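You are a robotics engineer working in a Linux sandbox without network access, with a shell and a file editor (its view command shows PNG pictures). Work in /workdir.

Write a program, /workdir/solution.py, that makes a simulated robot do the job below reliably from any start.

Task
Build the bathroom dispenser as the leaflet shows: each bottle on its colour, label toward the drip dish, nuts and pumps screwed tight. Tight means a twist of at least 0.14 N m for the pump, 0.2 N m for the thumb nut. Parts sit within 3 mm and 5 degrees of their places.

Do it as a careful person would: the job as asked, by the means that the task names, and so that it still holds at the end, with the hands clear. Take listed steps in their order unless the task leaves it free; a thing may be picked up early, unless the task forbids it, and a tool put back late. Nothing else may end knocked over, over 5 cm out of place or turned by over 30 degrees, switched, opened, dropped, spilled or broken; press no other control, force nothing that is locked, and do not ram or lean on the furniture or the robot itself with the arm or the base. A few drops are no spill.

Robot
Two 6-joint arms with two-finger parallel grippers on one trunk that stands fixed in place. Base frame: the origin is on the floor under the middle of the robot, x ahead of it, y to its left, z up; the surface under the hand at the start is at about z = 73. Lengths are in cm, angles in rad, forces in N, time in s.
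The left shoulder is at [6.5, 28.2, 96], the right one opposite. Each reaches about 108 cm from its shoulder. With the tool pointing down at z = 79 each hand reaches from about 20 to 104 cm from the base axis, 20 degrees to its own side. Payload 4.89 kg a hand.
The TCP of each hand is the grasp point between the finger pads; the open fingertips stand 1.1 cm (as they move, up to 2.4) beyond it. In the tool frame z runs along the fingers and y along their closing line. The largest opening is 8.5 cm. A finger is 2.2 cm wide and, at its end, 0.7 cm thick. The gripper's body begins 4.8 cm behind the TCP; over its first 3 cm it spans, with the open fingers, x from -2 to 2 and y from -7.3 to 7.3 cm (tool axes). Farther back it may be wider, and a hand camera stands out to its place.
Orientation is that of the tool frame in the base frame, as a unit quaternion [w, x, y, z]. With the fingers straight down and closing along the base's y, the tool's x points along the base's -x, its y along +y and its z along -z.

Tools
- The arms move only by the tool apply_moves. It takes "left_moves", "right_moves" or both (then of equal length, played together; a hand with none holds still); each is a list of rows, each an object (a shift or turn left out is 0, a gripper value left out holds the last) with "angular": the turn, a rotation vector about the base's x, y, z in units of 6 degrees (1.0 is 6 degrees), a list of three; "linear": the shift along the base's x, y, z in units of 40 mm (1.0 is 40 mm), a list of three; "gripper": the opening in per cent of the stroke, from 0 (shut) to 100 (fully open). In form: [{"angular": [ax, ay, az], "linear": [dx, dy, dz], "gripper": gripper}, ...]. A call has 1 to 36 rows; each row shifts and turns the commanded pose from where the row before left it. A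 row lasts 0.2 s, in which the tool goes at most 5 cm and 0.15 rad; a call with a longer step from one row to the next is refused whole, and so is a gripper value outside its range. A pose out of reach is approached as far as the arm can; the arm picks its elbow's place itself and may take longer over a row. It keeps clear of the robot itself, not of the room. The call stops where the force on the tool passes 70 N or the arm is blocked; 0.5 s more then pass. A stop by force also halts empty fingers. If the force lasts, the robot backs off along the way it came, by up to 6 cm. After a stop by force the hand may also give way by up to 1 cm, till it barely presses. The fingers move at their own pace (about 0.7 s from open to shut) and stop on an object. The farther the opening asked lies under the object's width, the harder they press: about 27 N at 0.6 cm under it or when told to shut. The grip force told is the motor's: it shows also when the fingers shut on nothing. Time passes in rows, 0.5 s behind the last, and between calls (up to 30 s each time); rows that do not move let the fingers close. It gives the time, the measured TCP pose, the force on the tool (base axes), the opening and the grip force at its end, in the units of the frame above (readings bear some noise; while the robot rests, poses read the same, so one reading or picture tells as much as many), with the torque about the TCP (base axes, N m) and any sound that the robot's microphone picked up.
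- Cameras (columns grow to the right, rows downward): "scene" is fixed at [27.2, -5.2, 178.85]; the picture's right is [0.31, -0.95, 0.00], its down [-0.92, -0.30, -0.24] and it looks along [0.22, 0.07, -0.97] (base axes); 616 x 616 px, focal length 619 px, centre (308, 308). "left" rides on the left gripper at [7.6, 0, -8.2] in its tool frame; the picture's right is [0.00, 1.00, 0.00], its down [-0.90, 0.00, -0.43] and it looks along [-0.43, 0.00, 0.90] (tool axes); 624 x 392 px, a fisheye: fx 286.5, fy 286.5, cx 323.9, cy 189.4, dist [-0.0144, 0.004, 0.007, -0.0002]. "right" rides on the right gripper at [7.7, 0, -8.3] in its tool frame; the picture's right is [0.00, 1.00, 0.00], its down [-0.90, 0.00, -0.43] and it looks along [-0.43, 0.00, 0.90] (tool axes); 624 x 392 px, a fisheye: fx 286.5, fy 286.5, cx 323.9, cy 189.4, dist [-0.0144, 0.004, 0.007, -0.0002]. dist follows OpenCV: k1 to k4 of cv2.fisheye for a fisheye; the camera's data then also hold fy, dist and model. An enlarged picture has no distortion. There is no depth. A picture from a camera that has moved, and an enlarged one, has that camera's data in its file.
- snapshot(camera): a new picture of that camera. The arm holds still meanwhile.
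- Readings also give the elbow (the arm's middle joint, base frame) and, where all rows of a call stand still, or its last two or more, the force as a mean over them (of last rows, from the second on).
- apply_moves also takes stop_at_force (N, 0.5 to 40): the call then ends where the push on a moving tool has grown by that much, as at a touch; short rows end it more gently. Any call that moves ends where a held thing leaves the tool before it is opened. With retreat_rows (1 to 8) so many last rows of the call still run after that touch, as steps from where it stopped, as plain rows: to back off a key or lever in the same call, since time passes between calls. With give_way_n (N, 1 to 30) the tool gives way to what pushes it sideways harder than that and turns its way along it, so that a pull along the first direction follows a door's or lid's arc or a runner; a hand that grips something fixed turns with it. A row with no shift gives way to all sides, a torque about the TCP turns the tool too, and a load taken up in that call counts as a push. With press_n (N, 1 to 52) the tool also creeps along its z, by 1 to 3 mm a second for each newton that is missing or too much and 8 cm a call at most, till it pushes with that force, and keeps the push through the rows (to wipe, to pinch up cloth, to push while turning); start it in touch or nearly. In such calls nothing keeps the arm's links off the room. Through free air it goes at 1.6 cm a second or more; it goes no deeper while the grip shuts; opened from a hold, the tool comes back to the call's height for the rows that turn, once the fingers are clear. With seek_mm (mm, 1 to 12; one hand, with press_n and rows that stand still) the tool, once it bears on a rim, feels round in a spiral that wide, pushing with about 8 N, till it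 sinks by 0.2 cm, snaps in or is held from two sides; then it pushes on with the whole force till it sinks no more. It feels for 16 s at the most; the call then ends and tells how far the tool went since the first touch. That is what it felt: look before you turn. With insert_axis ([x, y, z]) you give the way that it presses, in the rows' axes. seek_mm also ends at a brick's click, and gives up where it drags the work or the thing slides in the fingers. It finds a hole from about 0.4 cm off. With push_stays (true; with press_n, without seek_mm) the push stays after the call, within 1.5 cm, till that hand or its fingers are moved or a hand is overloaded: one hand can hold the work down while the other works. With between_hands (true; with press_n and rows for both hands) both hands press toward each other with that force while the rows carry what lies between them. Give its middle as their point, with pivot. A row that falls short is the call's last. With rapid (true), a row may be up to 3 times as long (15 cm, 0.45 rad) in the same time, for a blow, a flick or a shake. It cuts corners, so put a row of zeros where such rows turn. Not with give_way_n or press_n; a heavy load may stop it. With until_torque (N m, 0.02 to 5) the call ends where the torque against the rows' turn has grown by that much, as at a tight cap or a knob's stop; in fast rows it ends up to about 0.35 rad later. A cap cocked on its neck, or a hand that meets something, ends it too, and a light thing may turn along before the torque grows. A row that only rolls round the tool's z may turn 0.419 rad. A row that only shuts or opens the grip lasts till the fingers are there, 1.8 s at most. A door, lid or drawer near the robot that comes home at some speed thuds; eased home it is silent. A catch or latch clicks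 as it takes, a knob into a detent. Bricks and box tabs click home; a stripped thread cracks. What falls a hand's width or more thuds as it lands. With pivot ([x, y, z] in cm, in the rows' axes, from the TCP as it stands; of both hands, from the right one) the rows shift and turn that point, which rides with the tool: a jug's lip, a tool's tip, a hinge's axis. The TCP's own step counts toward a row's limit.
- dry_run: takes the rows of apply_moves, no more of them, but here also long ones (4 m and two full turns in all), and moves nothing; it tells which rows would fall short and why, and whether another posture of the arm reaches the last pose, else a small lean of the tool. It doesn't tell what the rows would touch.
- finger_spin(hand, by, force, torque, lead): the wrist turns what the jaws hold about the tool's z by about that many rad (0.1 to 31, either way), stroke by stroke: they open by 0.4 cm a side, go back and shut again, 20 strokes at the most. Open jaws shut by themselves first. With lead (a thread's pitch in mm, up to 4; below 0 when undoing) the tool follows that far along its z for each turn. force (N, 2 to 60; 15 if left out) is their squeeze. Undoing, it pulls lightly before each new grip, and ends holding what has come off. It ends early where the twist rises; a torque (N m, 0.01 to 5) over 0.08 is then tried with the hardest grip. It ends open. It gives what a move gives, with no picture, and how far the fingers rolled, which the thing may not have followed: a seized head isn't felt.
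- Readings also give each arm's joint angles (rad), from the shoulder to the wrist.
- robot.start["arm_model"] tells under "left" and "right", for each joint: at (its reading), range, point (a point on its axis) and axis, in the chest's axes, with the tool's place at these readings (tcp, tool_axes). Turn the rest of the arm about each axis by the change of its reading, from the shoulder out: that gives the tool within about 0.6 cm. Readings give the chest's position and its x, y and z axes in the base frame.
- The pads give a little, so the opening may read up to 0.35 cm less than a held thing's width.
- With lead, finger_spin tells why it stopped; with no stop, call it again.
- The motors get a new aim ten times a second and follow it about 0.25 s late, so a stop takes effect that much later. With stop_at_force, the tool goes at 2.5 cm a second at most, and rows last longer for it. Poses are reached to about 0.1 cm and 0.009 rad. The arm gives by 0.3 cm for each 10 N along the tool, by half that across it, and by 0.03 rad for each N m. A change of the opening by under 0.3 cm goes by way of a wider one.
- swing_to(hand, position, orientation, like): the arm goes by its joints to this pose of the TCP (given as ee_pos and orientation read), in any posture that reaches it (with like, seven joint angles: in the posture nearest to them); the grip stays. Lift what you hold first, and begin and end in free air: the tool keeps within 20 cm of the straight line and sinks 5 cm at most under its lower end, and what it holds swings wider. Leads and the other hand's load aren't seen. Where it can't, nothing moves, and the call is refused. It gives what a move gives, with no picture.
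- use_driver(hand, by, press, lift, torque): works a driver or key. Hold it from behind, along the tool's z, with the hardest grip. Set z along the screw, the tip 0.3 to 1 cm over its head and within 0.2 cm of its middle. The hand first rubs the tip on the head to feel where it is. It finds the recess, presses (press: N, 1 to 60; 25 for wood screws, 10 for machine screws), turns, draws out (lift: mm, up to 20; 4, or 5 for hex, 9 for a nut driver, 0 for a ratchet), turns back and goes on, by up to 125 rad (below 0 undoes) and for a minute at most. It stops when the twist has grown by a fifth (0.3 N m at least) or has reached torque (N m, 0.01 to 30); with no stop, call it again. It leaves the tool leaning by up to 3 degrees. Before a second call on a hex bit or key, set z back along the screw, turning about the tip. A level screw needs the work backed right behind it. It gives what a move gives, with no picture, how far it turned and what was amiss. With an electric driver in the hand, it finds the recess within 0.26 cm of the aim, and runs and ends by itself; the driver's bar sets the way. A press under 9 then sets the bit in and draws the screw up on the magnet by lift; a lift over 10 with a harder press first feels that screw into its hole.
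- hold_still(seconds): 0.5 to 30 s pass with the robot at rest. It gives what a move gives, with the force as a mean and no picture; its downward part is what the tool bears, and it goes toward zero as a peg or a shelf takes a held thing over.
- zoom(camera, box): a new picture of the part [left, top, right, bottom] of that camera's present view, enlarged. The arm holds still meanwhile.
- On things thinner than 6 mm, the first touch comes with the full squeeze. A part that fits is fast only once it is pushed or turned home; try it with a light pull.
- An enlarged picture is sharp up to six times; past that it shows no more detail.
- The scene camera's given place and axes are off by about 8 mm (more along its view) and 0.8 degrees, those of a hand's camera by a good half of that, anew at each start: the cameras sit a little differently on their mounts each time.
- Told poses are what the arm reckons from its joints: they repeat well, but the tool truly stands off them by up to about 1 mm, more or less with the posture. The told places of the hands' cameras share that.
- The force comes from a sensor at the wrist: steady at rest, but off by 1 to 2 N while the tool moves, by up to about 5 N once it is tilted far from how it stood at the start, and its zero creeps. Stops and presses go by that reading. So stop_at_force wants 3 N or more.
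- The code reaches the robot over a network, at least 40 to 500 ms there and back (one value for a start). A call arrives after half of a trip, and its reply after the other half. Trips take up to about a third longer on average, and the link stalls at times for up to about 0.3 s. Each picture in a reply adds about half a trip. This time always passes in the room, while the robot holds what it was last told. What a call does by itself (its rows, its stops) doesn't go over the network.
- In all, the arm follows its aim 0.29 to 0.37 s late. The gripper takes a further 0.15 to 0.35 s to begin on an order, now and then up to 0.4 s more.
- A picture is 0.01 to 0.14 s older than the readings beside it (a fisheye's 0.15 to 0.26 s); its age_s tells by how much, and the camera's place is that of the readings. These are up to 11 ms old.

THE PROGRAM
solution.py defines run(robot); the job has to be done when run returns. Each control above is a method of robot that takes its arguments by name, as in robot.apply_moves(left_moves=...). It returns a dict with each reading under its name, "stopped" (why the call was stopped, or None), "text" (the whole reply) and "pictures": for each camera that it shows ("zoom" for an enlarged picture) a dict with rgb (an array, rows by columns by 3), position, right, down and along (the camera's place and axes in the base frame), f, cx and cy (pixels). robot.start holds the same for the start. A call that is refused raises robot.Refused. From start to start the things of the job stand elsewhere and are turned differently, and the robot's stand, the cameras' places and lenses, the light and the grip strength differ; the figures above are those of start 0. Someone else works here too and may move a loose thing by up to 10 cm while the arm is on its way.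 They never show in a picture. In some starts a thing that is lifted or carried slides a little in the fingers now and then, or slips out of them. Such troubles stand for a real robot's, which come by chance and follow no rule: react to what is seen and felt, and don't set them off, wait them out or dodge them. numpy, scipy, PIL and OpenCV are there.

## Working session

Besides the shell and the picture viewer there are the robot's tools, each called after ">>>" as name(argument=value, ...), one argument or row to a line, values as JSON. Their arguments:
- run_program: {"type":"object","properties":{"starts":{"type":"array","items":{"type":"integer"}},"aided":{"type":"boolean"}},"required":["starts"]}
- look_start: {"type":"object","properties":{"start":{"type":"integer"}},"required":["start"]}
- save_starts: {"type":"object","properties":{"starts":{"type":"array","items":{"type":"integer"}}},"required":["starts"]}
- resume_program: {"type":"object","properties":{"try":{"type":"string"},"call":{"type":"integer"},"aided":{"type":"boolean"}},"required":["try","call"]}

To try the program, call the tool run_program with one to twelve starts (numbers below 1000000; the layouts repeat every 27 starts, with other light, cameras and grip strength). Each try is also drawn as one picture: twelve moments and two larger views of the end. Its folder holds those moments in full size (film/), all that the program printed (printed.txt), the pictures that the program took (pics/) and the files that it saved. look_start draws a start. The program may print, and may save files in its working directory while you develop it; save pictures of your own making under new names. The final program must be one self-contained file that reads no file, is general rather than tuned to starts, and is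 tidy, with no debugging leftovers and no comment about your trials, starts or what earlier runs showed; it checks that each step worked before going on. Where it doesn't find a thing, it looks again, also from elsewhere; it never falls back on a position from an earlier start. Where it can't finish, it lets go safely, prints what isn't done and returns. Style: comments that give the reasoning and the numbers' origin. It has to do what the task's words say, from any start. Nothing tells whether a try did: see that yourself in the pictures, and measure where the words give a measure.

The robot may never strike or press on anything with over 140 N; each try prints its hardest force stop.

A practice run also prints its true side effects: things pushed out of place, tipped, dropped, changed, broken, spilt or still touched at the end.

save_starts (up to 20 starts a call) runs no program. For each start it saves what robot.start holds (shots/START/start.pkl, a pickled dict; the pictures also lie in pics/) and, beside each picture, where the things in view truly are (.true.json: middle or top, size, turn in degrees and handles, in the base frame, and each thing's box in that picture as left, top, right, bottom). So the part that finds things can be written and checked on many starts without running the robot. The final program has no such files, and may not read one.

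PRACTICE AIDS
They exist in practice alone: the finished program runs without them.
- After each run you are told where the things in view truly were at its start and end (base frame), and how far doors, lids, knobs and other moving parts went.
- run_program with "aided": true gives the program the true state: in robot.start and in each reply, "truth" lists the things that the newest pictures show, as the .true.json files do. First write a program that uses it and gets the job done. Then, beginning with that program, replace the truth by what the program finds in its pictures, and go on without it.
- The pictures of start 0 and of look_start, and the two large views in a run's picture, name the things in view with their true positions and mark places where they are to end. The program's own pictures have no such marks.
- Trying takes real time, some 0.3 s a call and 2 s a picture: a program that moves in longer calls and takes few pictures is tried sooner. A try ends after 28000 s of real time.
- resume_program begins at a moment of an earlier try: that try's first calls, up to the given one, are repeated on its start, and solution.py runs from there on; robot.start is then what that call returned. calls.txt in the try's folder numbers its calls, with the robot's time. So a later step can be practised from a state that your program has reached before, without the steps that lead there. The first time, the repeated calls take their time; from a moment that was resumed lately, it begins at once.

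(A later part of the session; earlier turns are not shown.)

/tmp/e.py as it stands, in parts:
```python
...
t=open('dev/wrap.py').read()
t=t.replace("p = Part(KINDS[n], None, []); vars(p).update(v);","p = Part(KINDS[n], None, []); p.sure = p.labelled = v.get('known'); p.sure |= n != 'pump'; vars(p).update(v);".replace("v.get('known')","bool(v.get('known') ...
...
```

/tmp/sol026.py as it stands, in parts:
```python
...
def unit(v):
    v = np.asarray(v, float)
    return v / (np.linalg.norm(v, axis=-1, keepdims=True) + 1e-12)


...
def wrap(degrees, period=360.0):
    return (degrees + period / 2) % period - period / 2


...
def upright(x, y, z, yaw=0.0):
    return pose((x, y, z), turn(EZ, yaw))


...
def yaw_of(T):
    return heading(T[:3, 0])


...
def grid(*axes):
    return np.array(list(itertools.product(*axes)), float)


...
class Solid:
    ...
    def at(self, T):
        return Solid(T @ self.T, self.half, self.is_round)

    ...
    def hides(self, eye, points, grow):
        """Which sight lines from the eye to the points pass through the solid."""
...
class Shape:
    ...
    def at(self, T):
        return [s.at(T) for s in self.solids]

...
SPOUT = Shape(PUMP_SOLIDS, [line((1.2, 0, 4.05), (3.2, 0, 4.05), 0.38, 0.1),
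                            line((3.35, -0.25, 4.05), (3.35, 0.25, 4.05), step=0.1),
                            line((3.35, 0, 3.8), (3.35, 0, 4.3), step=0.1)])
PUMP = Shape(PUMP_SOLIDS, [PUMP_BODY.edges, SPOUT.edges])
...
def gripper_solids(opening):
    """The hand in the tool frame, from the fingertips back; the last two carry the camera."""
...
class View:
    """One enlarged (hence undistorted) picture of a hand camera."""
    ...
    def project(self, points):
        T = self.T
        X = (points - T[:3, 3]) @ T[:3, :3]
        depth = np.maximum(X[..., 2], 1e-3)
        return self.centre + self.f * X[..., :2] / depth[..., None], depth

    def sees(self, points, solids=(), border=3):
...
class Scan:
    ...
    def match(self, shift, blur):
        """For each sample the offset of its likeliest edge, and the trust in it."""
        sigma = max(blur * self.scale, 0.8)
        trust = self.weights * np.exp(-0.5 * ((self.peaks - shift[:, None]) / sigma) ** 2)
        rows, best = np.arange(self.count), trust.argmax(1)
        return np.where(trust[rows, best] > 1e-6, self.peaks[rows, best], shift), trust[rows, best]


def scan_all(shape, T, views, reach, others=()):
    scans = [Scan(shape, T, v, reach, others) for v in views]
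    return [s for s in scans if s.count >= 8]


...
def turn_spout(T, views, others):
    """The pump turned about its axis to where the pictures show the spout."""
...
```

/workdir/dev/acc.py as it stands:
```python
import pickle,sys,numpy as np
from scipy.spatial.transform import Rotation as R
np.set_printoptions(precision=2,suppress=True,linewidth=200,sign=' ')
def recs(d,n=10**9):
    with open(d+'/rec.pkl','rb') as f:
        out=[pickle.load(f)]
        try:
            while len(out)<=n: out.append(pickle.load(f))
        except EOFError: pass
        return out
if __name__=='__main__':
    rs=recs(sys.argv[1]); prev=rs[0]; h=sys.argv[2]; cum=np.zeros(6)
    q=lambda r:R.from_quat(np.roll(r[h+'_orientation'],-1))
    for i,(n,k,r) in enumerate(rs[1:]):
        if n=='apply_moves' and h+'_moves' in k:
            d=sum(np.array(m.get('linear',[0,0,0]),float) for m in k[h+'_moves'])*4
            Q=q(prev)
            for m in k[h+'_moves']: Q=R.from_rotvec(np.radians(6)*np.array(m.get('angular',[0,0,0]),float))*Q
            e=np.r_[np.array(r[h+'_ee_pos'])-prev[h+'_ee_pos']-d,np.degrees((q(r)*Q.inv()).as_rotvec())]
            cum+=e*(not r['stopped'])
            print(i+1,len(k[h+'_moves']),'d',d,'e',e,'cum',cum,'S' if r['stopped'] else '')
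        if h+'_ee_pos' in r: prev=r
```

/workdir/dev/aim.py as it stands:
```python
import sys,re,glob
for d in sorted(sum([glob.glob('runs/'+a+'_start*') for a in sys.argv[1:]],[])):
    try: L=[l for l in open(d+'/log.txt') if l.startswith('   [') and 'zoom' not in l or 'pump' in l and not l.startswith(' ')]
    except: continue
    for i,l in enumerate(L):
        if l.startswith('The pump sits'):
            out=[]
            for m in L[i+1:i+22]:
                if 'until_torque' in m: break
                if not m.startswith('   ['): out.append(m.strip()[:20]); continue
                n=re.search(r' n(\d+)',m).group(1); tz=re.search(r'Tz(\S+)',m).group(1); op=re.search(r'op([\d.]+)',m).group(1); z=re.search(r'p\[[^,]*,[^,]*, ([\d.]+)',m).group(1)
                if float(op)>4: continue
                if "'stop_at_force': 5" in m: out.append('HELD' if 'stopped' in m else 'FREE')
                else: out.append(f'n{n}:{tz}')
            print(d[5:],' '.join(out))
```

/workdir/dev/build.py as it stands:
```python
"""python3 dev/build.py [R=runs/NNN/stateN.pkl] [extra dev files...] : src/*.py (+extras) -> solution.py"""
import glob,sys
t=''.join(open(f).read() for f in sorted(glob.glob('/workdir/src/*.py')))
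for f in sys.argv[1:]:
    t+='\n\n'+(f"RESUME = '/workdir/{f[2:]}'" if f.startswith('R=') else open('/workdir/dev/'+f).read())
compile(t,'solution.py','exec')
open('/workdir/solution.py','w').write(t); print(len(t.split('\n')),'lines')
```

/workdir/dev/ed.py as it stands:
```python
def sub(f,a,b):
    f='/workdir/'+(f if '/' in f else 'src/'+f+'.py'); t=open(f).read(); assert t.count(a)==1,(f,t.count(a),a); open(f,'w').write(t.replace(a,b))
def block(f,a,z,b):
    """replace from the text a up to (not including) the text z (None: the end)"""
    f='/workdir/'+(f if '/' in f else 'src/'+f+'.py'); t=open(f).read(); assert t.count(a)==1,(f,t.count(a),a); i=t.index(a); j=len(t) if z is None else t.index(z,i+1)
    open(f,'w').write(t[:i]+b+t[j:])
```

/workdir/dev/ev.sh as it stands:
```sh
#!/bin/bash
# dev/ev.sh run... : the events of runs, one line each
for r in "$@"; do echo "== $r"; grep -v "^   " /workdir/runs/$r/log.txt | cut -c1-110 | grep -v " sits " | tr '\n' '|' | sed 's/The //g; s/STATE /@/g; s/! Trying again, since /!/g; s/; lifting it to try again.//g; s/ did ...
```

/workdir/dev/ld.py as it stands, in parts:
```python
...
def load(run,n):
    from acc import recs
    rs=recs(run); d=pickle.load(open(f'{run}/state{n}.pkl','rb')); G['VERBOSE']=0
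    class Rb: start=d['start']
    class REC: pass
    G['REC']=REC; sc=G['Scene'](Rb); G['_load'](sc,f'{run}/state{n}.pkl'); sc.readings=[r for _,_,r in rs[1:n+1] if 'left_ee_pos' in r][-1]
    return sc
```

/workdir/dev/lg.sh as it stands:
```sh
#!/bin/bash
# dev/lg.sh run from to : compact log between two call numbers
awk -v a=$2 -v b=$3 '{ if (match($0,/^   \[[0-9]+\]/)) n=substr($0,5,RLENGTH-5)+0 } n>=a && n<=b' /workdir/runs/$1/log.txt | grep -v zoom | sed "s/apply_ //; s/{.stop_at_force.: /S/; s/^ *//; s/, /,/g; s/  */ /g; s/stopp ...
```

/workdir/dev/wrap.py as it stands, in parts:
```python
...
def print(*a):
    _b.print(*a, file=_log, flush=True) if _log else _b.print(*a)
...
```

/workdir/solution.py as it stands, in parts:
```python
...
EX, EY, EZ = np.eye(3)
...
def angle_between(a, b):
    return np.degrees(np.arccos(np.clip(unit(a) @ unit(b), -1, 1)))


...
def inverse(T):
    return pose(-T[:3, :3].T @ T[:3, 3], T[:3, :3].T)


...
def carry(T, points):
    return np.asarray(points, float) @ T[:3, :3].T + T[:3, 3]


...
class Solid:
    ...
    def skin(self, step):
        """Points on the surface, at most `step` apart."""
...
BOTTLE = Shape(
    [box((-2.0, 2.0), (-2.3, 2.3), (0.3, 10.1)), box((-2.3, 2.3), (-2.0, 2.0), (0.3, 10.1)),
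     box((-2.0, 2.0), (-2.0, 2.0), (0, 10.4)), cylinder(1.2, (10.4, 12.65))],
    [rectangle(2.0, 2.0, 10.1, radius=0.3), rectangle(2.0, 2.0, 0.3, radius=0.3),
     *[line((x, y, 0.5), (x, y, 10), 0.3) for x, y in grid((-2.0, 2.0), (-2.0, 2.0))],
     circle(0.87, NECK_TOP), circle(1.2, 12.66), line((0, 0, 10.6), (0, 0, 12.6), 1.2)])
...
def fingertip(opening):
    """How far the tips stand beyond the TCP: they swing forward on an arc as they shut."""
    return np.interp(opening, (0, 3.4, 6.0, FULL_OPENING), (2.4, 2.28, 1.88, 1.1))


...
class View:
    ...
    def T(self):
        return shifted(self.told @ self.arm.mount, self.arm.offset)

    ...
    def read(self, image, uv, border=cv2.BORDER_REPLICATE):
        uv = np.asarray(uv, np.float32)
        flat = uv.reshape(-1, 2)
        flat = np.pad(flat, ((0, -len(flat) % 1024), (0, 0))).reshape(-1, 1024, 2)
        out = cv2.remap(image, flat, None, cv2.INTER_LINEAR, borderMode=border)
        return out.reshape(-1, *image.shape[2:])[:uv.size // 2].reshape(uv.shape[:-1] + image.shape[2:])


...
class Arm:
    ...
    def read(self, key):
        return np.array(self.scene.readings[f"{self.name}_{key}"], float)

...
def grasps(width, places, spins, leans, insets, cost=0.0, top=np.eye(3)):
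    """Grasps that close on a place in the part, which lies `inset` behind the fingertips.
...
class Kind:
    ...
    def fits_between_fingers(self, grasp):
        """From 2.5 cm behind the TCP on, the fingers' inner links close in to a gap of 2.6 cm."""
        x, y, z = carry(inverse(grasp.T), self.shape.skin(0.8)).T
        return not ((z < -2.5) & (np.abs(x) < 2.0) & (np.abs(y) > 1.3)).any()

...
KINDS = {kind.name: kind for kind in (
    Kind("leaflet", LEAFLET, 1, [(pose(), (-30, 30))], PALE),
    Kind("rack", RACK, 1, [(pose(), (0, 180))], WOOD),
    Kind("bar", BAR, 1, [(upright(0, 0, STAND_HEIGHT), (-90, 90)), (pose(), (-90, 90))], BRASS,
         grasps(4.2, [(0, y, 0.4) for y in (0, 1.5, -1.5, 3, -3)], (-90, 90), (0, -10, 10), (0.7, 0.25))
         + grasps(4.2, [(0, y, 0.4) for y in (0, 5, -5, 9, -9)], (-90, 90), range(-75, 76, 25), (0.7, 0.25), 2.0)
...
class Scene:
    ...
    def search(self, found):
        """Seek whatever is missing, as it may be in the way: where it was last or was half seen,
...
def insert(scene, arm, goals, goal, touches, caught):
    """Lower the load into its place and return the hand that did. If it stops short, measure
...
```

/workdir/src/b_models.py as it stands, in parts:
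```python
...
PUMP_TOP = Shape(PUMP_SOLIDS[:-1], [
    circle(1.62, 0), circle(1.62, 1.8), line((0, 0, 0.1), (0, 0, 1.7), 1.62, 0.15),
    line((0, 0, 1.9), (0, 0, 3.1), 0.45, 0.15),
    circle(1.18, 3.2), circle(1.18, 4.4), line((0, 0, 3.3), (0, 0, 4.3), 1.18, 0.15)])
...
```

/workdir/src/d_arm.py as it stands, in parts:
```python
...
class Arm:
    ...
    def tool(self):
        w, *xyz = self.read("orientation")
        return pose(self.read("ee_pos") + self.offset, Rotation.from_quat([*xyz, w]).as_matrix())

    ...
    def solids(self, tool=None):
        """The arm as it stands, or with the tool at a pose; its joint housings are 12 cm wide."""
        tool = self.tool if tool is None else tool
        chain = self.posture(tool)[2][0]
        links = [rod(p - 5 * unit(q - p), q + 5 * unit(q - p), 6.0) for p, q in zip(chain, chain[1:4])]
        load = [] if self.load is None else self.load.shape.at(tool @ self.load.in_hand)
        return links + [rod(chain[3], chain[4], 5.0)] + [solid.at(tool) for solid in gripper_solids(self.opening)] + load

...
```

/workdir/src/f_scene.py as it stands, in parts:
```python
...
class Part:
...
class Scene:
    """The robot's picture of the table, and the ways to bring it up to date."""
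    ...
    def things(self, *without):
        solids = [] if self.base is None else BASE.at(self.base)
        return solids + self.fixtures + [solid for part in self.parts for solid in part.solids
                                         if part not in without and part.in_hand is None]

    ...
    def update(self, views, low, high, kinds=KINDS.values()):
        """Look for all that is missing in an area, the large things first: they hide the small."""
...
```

```bash
cd /workdir; cat > /tmp/t.py <<'E'
exec(open('/workdir/solution.py').read())
for gs in (grasps(4.6, [(0, 0, 9.2), (0, 0, 8.0)], [0], range(0, 61, 15), (1.5,)), grasps(4.6, [(0, 0, z) for z in (5, 2.5, 8)], [0], range(0, 136, 15), (1.0,), 2.0)):
  for g in gs:
    x,y,z=carry(inverse(g.T),BOTTLE.skin(0.2)).T
    tip=carry(g.T,fingertip(4.6)*EZ)
    m=(abs(x)<2)&(abs(y)>1.3); m2=(abs(x)<1.4)&(abs(y)>1.3)
    print(tip.round(1), round(angle_between(g.T[:3,2],-EZ)), z[m].min().round(2), z[m2].min().round(2), KINDS['bottle'].fits_between_fingers(g), end=' | ')
  print()
E
python3 /tmp/t.py; grep -n "op5\.[0-3][0-9]*/[1-9][0-9]" runs/026_start15/log.txt runs/026_start19/log.txt | cut -c1-170 | head -5; python3 - <<'E'
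import sys; sys.path.insert(0,'/workdir/dev')
from acc import *
import glob,collections
# all bottle grips: opening, slant
out=[]
for d in sorted(glob.glob('/workdir/runs/02[456]_*')):
    import re
    L=open(d+'/log.txt').read().split('\n')
    for l in L:
        m=re.search(r'\[(\d+)\].* n1 .*op(5\.\d+|4\.[7-9]\d*)/([2-9]\d)',l)
        if m: out.append((d[-11:],m.group(1),m.group(2)))
print(out)
E
```

```text
[0.  0.  7.7] 0 -0.6 -0.6 True | [-0.4  0.   7.8] 15 -1.08 -0.98 True | [-0.7  0.   7.9] 30 -1.44 -1.44 True | [-1.1  0.   8.1] 45 -1.67 -1.67 True | [-1.3  0.   8.4] 60 -1.85 -1.85 True | [0.  0.  6.5] 0 -1.8 -1.8 True | [-0.4  0.   6.6] 15 -2.24 -2.24 True | [-0.7  0.   6.7] 30 -2.48 -2.48 True | [-1.1  0.   6.9] 45 -2.52 -2.52 False | [-1.3  0.   7.2] 60 -2.45 -2.45 True | 
[0. 0. 4.] 0 -4.3 -4.3 False | [-0.3  0.   4. ] 15 -4.64 -4.64 False | [-0.5  0.   4.1] 30 -4.58 -4.58 False | [-0.7  0.   4.3] 45 -4.14 -3.43 False | [-0.9  0.   4.5] 60 -2.65 -2.35 False | [-1.   0.   4.7] 75 -1.77 -1.62 True | [-1.  0.  5.] 90 -1.2 -1.2 True | [-1.   0.   5.3] 105 -1.77 -1.62 True | [-0.9  0.   5.5] 120 -2.65 -2.35 True | [-0.7  0.   5.7] 135 -3.85 -3.43 False | [0.  0.  1.5] 0 -6.8 -6.8 False | [-0.3  0.   1.5] 15 -7.05 -7.05 False | [-0.5  0.   1.6] 30 -6.64 -5.77 False | [-0.7  0.   1.8] 45 -4.07 -3.5 False | [-0.9  0.   2. ] 60 -2.7 -2.3 True | [-1.   0.   2.2] 75 -1.8 -1.64 True | [-1.   0.   2.5] 90 -1.2 -1.2 True | [-1.   0.   2.8] 105 -1.7 -1.64 True | [-0.9  0.   3. ] 120 -2.0 -2.0 True | [-0.7  0.   3.2] 135 -2.09 -2.09 True | [0. 0. 7.] 0 -1.3 -1.3 True | [-0.3  0.   7. ] 15 -1.74 -1.74 True | [-0.5  0.   7.1] 30 -1.98 -1.98 True | [-0.7  0.   7.3] 45 -2.02 -2.02 True | [-0.9  0.   7.5] 60 -1.95 -1.95 True | [-1.   0.   7.7] 75 -1.67 -1.62 True | [-1.  0.  8.]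 90 -1.2 -1.2 True | [-1.   0.   8.3] 105 -1.77 -1.62 True | [-0.9  0.   8.5] 120 -2.65 -2.35 True | [-0.7  0.   8.7] 135 -4.14 -3.43 False | 
runs/026_start15/log.txt:250:   [89] 245s/407r apply_ l n1  p[64.89, 44.25, 75.99] F[-1.6, -0.1, 3.4] Tz0.06 op5.12/21.9 
runs/026_start15/log.txt:322:   [115] 327s/522r apply_ l n1  p[64.98, 44.16, 75.93] F[-1.7, 0.1, 3.3] Tz0.06 op5.28/20.6 
runs/026_start15/log.txt:391:   [141] 408s/637r apply_ l n1  p[65.11, 44.25, 75.94] F[-1.6, 0.5, 0.1] Tz0.08 op5.28/21.0 
runs/026_start15/log.txt:465:   [167] 488s/746r apply_ l n1  p[65.2, 44.17, 75.94] F[-1.7, 0.1, 2.7] Tz0.03 op5.28/21.0 
runs/026_start15/log.txt:536:   [193] 570s/862r apply_ l n1  p[65.24, 44.28, 75.97] F[-1.5, 0.8, -0.4] Tz0.08 op5.2/21.3 
[('026_start15', '89', '5.12'), ('026_start15', '115', '5.28'), ('026_start15', '141', '5.28'), ('026_start15', '167', '5.28'), ('026_start15', '193', '5.2'), ('026_start15', '219', '5.25'), ('026_start15', '245', '5.12'), ('026_start15', '271', '5.05'), ('026_start15', '297', '5.2'), ('026_start15', '323', '5.33'), ('026_start15', '349', '5.28'), ('026_start19', '114', '5.17')]
```

```bash
cd /workdir; cat dev/ld.py; cat dev/pumpyaw.py; cat dev/zs.py
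```

```text
import sys,pickle; sys.path.insert(0,'dev')
import numpy as np
import glob; G={}; exec(compile(''.join(open(f).read() for f in sorted(glob.glob('src/*.py')))+open('dev/wrap.py').read(),'all','exec'),G)
def load(run,n):
    from acc import recs
    rs=recs(run); d=pickle.load(open(f'{run}/state{n}.pkl','rb')); G['VERBOSE']=0
    class Rb: start=d['start']
    class REC: pass
    G['REC']=REC; sc=G['Scene'](Rb); G['_load'](sc,f'{run}/state{n}.pkl'); sc.readings=[r for _,_,r in rs[1:n+1] if 'left_ee_pos' in r][-1]
    return sc
import sys; sys.path.insert(0,'dev')
from acc import *
for d in sys.argv[1:]:
    rs=recs(d); print(d); last={}
    for i,(n,k,r) in enumerate(rs[1:]):
        for t in r.get('truth',[]):
            if t['name'].startswith('pump') and t['centre'][2]>83.5 and abs(t['tilt'])<5 and t['centre'][2]<86:
                key=round(t['centre'][1]/3)
                v=(t['yaw'],t['centre'][2])
                if v not in last.values(): print('  ',i+1,t['centre'],t['yaw'])
                last[(key,v)]=v
import sys; sys.path.insert(0,'dev')
from acc import *
import cv2
rs=recs(sys.argv[1]); ims=[cv2.imdecode(rs[int(i)][2]['pictures']['zoom']['rgb'],1)[...,::-1] for i in sys.argv[2:]]
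ims=[cv2.resize(i,(416,416),interpolation=cv2.INTER_AREA) for i in ims]
cv2.imwrite('dev/v.png',np.hstack(ims))
```

```bash
cd /workdir; cat > dev/spout.py <<'E'
"""collects the two views after each pump's release, with the true yaw; rates turn_spout variants"""
import sys,re,glob,pickle,os; sys.path.insert(0,'dev')
from ld import *; from acc import recs
import cv2
globals().update({k:v for k,v in G.items() if not k.startswith('_') and k not in('print','load')})
cases=[]
if os.path.exists('/tmp/spout.pkl'): cases=pickle.load(open('/tmp/spout.pkl','rb'))
else:
  for d in sorted(glob.glob('runs/02[456]_*')):
    L=open(d+'/log.txt').read().split('\n'); n=0; todo=[]
    for i,l in enumerate(L):
        m=re.match(r'   \[(\d+)\]',l)
        if m: n=int(m.group(1))
        if l.startswith('The pump sits'):
            f=[x for x in L[i-4:i] if 'fit PUMP' in x]
            if f: todo.append((n,[float(x) for x in re.search(r'\[(.*?)\]',f[-1]).group(1).split()]))
    if not todo: continue
    rs=recs(d); st=sorted(int(f[5:-4]) for f in os.listdir(d) if f.startswith('state'))
    for n,p in todo:
        tr=[t for k in (n-1,n) for t in rs[k][2].get('truth',[]) if t['name'].startswith('pump') and np.linalg.norm(np.array(t['centre'][:2])-p[:2])<2.5 and t['centre'][2]>83]
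        if not tr: continue
        cases.append((d,max(s for s in st if s<n),[(rs[k][1],rs[k][2]) for k in (n-1,n)],[r for _,_,r in rs[1:n+1] if 'left_ee_pos' in r][-1],p,tr[0]['yaw']))
  pickle.dump(cases,open('/tmp/spout.pkl','wb'))
def scene(d,s):
    dd=pickle.load(open(f'{d}/state{s}.pkl','rb'))
    class Rb: start=dd['start']
    class REC: pass
    G['REC']=REC; sc=Scene(Rb)
    for k in ('base','table'): setattr(sc,k,dd[k])
    for nm,v in dd['parts']: p=Part(KINDS[nm],None,[]); vars(p).update(v); sc.parts.append(p)
    for a,v in zip(sc.arms,dd['arms']): a.offset,a.mount,a.grey=v
    sc.parts=[p for p in sc.parts if p.placed]
    return sc
def each():
  for d,s,pics,rd,p,yaw in cases:
    sc=scene(d,s); sc.readings=rd; views=[]
    for k,r in pics:
        arm=sc.arms[k['camera']=='right']; q=r['pictures']['zoom']
        v=View({**q,'rgb':cv2.imdecode(q['rgb'],1)},arm); v.hand=[x.at(arm.tool) for x in gripper_solids(arm.opening)[:-2]]+arm.other.solids(); views.append(v)
    yield d,sc,views,upright(*p),yaw-90,angle_between(views[0].arm.tool[:3,2],-EZ)
if __name__=='__main__':
  for d,sc,views,T,yaw,slant in each():
    print(d[5:],round(slant),*[round(wrap(yaw_of(turn_spout(T,vs,sc.things()))-yaw)) for vs in (views,views[:1],views[1:])],end=' | ')
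E
python3 dev/spout.py
```

```text
024_start12 35 128 128 128 | 024_start12 46 -143 -143 -143 | 024_start12 75 2 2 -134 | 024_start18 47 2 2 2 | 024_start18 76 1 1 1 | 024_start18 55 3 27 3 | 024_start20 17 -2 -162 -2 | 024_start20 65 -129 -129 -129 | 024_start26 6 0 0 0 | 024_start9 56 -1 7 -137 | 024_start9 66 0 -120 64 | 024_start9 75 3 11 -149 | 025_start13 74 -3 -3 -147 | 025_start13 0 1 1 -7 | 025_start4 56 -55 -47 -87 | 025_start4 65 6 6 6 | 025_start4 37 -2 -2 -2 | 026_start1 64 -4 -4 -148 | 026_start1 55 -1 -1 -65 | 026_start1 0 -1 -1 7 | 026_start16 4 4 -4 4 | 026_start16 28 -5 -93 51 | 026_start16 76 3 3 -133 | 026_start19 43 -1 7 -1 | 026_start19 45 -106 -2 -138 | 026_start19 4 -3 -3 -3 | 026_start20 15 -1 159 -1 | 026_start20 64 -144 -144 -88 | 026_start22 14 2 2 -6 | 026_start22 1 1 1 1 | 026_start22 1 4 4 4 | 026_start23 55 1 1 1 | 026_start23 15 2 154 2 | 026_start23 1 -2 -2 -2 | 026_start25 75 -4 -4 -124 | 026_start25 65 3 3 -5 | 026_start25 76 2 10 2 | 026_start5 1 -1 -1 47 | 026_start5 65 -21 -29 3 | 
```

```bash
cd /workdir; cat > /tmp/sp2.py <<'E'
import sys; sys.path.insert(0,'dev')
from spout import *
def scores(T,views,others):
    E,D=[],[]
    for spin in range(0,360,8):
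        S=T@upright(0,0,0,spin); e=[];dd=[]
        points=carry(S,grid(np.linspace(1.4,3.2,10),[0],[4.05]))
        for view in views:
            e.append(sum((scan.match(np.zeros(scan.count),0.12)[1]-0.3).sum() for scan in scan_all(SPOUT,S,[view],0.3,others)))
            tells=view.sees(points,others)
            for solid in PUMP_TOP.at(T): tells&=~solid.hides(view.eye,points+8*unit(points-view.eye),0.1)
            tone=view.read(view.tone,view.project(points)[0])-view.arm.grey
            dd.append((np.clip((-0.35-tone.max(1))/0.3,0,1)*tells).sum()-0.7*tells.sum())
        E.append(e);D.append(dd)
    return np.array(E),np.array(D)
R=[(d,slant,yaw,*scores(T,views,sc.things())) for d,sc,views,T,yaw,slant in each()]
pickle.dump(R,open('/tmp/sp2.pkl','wb'))
for w in (0,1,2,4,8,100):
    err=np.array([[abs(wrap(8*(E+w*D)[:,c].sum(1).argmax()-yaw)) for c in ([0,1],[0],[1])] for d,s,yaw,E,D in R])
    print(w,(err>12).sum(0),[R[i][0][5:]+':%d'%R[i][1] for i in np.flatnonzero(err[:,0]>12)])
E
python3 /tmp/sp2.py
```

```text
0 [  7  12  17] ['024_start12:35', '024_start12:45', '024_start20:64', '025_start4:55', '026_start19:44', '026_start20:64', '026_start5:64']
1 [  2   9  10] ['024_start12:35', '026_start5:64']
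2 [ 1  5  7] ['024_start12:35']
4 [ 1  6  7] ['024_start12:35']
8 [ 2  5  8] ['024_start12:35', '026_start19:4']
100 [  1  10   7] ['024_start12:35']
```

```bash
cd /workdir; cat > /tmp/e3.py <<'E'
import sys; sys.path.insert(0,'/workdir/dev')
from ed import *
block('e_find','def turn_spout','def fit_pump','''def turn_spout(T, views, others):
    """The pump turned about its axis to where the pictures show the spout's edges and its black."""
    def borne_out(S):
        score = sum((scan.match(np.zeros(scan.count), 0.12)[1] - 0.3).sum()
                    for scan in scan_all(SPOUT, S, views, 0.3, others))
        points = carry(S, grid(np.linspace(1.4, 3.2, 10), [0], [4.05]))
        for view in views:
            # Before or behind the pump's own black, a point tells nothing.
            beyond = points + 8 * unit(points - view.eye)
            hidden = np.any([solid.hides(view.eye, beyond, 0.1) for solid in PUMP_TOP.at(S)], axis=0)
            tone = view.read(view.tone, view.project(points)[0]) - view.arm.grey
            black = np.clip((-0.35 - tone.max(1)) / 0.3, 0, 1)
            score += 3 * (black - 0.7)[view.sees(points, others) & ~hidden].sum()
        return score

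    return max((T @ upright(0, 0, 0, spin) for spin in range(0, 360, 8)), key=borne_out)


''')
E
python3 /tmp/e3.py; python3 dev/spout.py | tr '|' '\n' | awk '{ if ($3>12||$3<-12|| ($2<10 && ($4>12||$4<-12))) print }'; cat dev/pp.sh; cat dev/pumps.py
```

```text
024_start12 35 160 8 -176 
 
#!/bin/bash
# dev/pp.sh script args... : run a script on two halves of the recorded surveys
export OMP_NUM_THREADS=1
R=($(ls -d runs/${PAT:-02[456]}_start*/state43.pkl | cut -d/ -f2)); n=${#R[@]}
python3 $1 ${R[@]:0:n/2} > /tmp/a.txt 2>&1 & python3 $1 ${R[@]:n/2} > /tmp/b.txt 2>&1; wait; cat /tmp/a.txt /tmp/b.txt
"""python3 dev/pumps.py [runs]: seek the pumps anew in the survey views of recorded runs"""
import sys,glob,os; sys.path.insert(0,'dev')
from miss import *
def one(run,verbose=False):
    sc=load('runs/'+run,43); sc.parts=[p for p in sc.parts if p.kind.name not in('pump','nut')]; sc.bare=None; sc.fixtures=[]; sc.hints=[]
    tr=[]
    for t in truth(run):
        if t['name']=='pump' and all(np.linalg.norm(np.array(t['centre'])-o['centre'])>2 for o in tr): tr.append(t)
    low, high = sc.base[:3, 3] + sc.LOW, sc.base[:3, 3] + sc.HIGH
    oh=Overhead(sc.first_views,low,high); shares=[]; admit=sc.admit
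    def a(kind,T,share,views):
        n=len(sc.parts); admit(kind,T,share,views)
        if len(sc.parts)>n: shares.append(share)
    sc.admit=a
    t0=time.time(); sc.seek_pumps(oh); out=[]
    for p,s in zip([p for p in sc.parts if p.kind.name=='pump'],shares):
        e=min(np.linalg.norm(p.middle-t['centre']) for t in tr); out.append(f'{s:.2f}/{e:.1f}'+('!!' if e>0.45 else ''))
    print(run[2:].replace('_start','/'),*out,'MISS '*sc.missing(KINDS['pump']),[min(round(float(np.linalg.norm(p-t['centre'])),0) for t in tr) for k,p in sc.hints] if sc.missing(KINDS['pump']) else '',f'{time.time()-t0:.0f}s',flush=True)
if __name__=='__main__':
    for run in sys.argv[1:] or [r[5:] for r in sorted(glob.glob('runs/02[456]_start*')) if os.path.exists(r+'/state43.pkl')]: one(run)
```

```bash
cd /workdir; python3 dev/build.py R=runs/026_start5/state319.pkl wrap.py
```

```text
2745 lines
```

>>> resume_program(
  try="026_start5",
  call=319,
  aided=true,
)

```text
start 5: the program ran to its end; ended at 1212 s after 119 calls; force stops 0; side effects: none; picture: runs/027_start5/film.png
truly, at the start (base frame, cm): shampoo bottle middle [76.3, 32.3, 79.4], turned -154.0 degrees; conditioner bottle middle [74.7, -8.6, 79.4], turned -108.0 degrees; shower gel bottle middle [60.3, 25.1, 79.4], turned -19.0 degrees; teak sleeve middle [65.0, -24.5, 79.0], turned 90.0 degrees; teak sleeve middle [72.0, -24.5, 79.0], turned 90.0 degrees; drip dish middle [72.9, 10.7, 73.9], turned -83.0 degrees; lock bar middle [47.0, -4.0, 74.6], turned -90.0 degrees; thumb nut middle [83.2, -27.1, 74.0], turned -65.0 degrees; thumb nut middle [56.1, -24.9, 74.0], turned -108.0 degrees; pump middle [44.1, -22.9, 75.6], turned -10.0 degrees; pump middle [50.5, -36.5, 80.2],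 turned -111.0 degrees; pump middle [80.6, -37.6, 76.3], turned -50.0 degrees; dispenser base middle [61.0, -4.0, 80.2], turned -90.0 degrees; flask handle middle [58.5, 43.8, 78.8], turned -90.0 degrees; block battery middle [63.5, -51.5, 73.9], turned -90.0 degrees; fuse middle [72.5, -51.5, 74.1], turned -90.0 degrees
truly, at the end (base frame, cm): shampoo bottle middle [63.5, 2.0, 81.4], turned -92.0 degrees; conditioner bottle middle [63.5, -4.0, 81.4], turned -92.0 degrees; shower gel bottle middle [63.5, -10.0, 81.4], turned -91.0 degrees; teak sleeve middle [63.6, -15.6, 80.2], turned 136.0 degrees; teak sleeve middle [63.6, 7.6, 80.2], turned 112.0 degrees; drip dish middle [57.4, -4.0, 75.9], turned -90.0 degrees; lock bar middle [63.6, -4.1, 85.9], turned -90.0 degrees; thumb nut middle [63.5, 7.6, 87.3], turned -65.0 degrees; thumb nut middle [63.5, -15.6, 87.3], turned -62.0 degrees; pump middle [62.7, -4.1, 84.2], turned -83.0 degrees; pump middle [62.7, 2.1, 84.2], turned -95.0 degrees; pump middle [62.7, -10.1, 84.2], turned -82.0 degrees; flask handle middle [58.5, 43.8, 78.8], turned -90.0 degrees; steel lid middle [48.0, 44.5, 75.3], turned -90.0 degrees; block battery middle [63.5, -51.5, 73.9], turned -90.0 degrees; fuse middle [72.5, -51.5, 74.1], turned -90.0 degrees
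real 442 cpu 16 mem 236 The dispenser is built.
```

```bash
cd /workdir; python3 dev/aim.py 027; dev/ev.sh 027_start5; dev/lg.sh 027_start5 14 40 160; sed -i 's/state43.pkl/state4[37].pkl/' dev/pp.sh; (dev/pp.sh dev/pumps.py > /tmp/pp.txt 2>&1 &)
```

```text
027_start5 n1:0.03 n1:-0.02 HELD n1:0.02 n1:0.03 FREE n5:0.02 n4:0.01
027_start5 n1:0.0 n1:-0.08 HELD n1:-0.02 n1:-0.01 FREE n6:-0.01 n4:0.01
== 027_start5
pump 0.24 after 539.|@pump 372|pump 0.23 after 538.|@pump 437|dispenser is built.|
fit None v1 s0.74 [0.07 0.05 0. ] yaw 0.0 tilt 0.0 d [0.07 0.05 0. ] 0.0
fit None v1 s0.72 [-0.05 0.06 0.16] yaw 0.0 tilt 0.0 d [-0.05 0.06 0.16] 0.0
fit PUMP v2 s0.74 [63.48 -4.11 86.77] yaw -105.0 tilt 0.4 d [-0.06 -0.04 -0.07] 0.4
The pump sits 0.7 mm and 0.4 degrees off its place.
[16] 1008s r n15 p[63.53,-4.11,96.41] F[-0.5,-0.6,-0.1] Tz0.02 op4.67/0.0 
[18] 1010s r n3 p[63.53,-4.11,96.42] F[-0.6,-0.2,0.1] Tz0.02 op4.67/0.0 
[19] 1014s r n16 S7.0} p[63.58,-4.11,89.34] F[0.0,-0.1,0.1] Tz0.03 op4.64/0.0 
[20] 1016s r n1 p[63.57,-4.1,89.35] F[-0.6,0.1,0.5] Tz0.03 op3.27/40.8 
[21] 1017s r n1 p[63.57,-4.11,89.35] F[-0.1,-0.4,0.5] Tz-0.02 op3.27/40.6 
[22] 1018s r n4 S5} p[63.58,-4.11,89.48] F[-0.1,0.2,0.2] Tz0.03 op3.27/41.3 STOP4
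[23] 1019s r n1 p[63.56,-4.11,89.34] F[-0.5,-0.2,0.8] Tz0.02 op3.27/40.2 
[24] 1020s r n1 p[63.55,-4.12,89.34] F[-0.3,-0.4,0.3] Tz0.03 op3.27/40.7 
[25] 1022s r n4 S5} p[63.54,-4.11,89.99] F[-0.3,-0.3,-0.9] Tz0.02 op3.27/40.9 
[26] 1023s r n5 p[63.55,-4.1,89.96] F[0.2,0.4,-0.3] Tz0.02 op3.27/40.5 
[27] 1025s r n4 S7.0} p[63.59,-4.05,89.35] F[0.3,1.1,5.9] Tz0.01 op3.27/40.8 
[28] 1036s r n28 {'until_torque': 0.08} p[63.63,-4.05,89.08] F[1.5,1.5,8.3] Tz0.05 op3.27/41.2 
[29] 1038s r n1 p[63.63,-4.04,89.09] F[-0.1,-0.1,-0.4] Tz0.01 op4.67/0.0 
[30] 1040s r n7 p[63.56,-4.15,95.69] F[0.1,-0.3,-0.2] Tz0.01 op4.67/0.1 
[31] 1041s r n3 p[63.68,-4.05,96.12] F[-0.3,0.0,-0.4] Tz0.01 op4.67/0.1 
[33] 1044s r n9 p[63.67,-4.05,96.15] F[0.0,-0.5,-0.3] Tz0.02 op4.67/0.1 
[34] 1048s r n16 S7.0} p[63.71,-4.0,89.12] F[0.0,-0.7,0.3] Tz0.02 op4.67/0.0 
[35] 1049s r n1 p[63.7,-3.99,89.12] F[-0.3,0.3,0.5] Tz0.03 op3.27/40.7 
[36] 1054s r n16 {'until_torque': 0.08} p[63.68,-4.05,88.96] F[-2.9,-0.1,0.6] Tz0.05 op3.24/40.8 
[37] 1055s r n1 p[63.67,-4.05,88.96] F[-0.4,-0.3,-0.2] Tz0.02 op4.64/0.1 
[38] 1057s r n7 p[63.72,-4.05,96.0] F[-0.5,-0.3,-0.5] Tz0.0 op4.64/0.0 
[39] 1058s r n3 p[63.72,-4.05,95.99] F[0.0,-0.6,0.0] Tz0.01 op4.64/0.0 
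```

```bash
cd /workdir; sleep 200; while pgrep -f dev/pumps.py >/dev/null; do sleep 5; done; cat /tmp/pp.txt; python3 dev/build.py wrap.py; cp solution.py /tmp/sol028.py
```

```text
4/10 0.62/0.4 0.61/0.2 MISS  [2.0, 2.0] 21s
4/12 0.68/0.2 0.67/0.1 0.69/0.1   11s
4/14 0.57/0.2 0.57/0.3 0.55/0.6!!   9s
4/18 0.68/0.1 0.70/0.2 0.74/0.1   9s
4/20 0.72/0.1 0.76/0.1 0.74/0.2   18s
4/24 0.60/0.1 0.57/0.9!! MISS  [7.0] 20s
4/26 0.69/0.1 0.65/0.0 MISS  [60.0] 18s
4/3 0.56/0.2 0.66/0.4 0.63/0.2   9s
4/6 0.55/0.3 0.55/0.4 MISS  [2.0, 16.0, 18.0] 17s
4/9 0.66/0.3 0.71/0.2 0.70/0.2   9s
5/0 0.64/0.1 0.65/0.2 0.67/0.2   9s
5/11 0.64/0.1 0.71/0.2 0.66/0.1   8s
5/13 0.69/0.1 0.70/0.2 0.70/0.2   10s
5/17 0.65/0.2 0.69/0.2 0.70/0.2   9s
5/2 0.67/0.2 0.73/0.1 0.70/0.3   9s
5/21 0.71/0.1 0.67/0.1 0.70/0.1   9s
5/4 0.67/0.1 0.65/0.2 0.72/0.2   9s
5/7 0.67/0.1 0.68/0.2 0.53/0.8!!   9s
6/1 0.69/0.1 0.69/0.1 0.51/0.0   8s
6/15 0.69/0.1 0.64/0.2 0.69/0.4   10s
6/16 0.70/0.2 0.68/0.1 0.69/0.1   14s
6/19 0.68/0.1 0.70/0.1 0.71/0.2   9s
6/20 0.73/0.1 0.77/0.2 0.78/0.1   20s
6/22 0.70/0.2 0.77/0.1 0.75/0.1   9s
6/23 0.58/0.8!! 0.57/0.2 0.63/0.2   11s
6/25 0.67/0.1 0.68/0.1 0.74/0.1   9s
6/5 0.71/0.2 0.61/0.7!! 0.75/0.2   11s
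6/8 0.58/0.1 0.54/0.3 MISS  [4.0, 22.0] 18s
2743 lines
```

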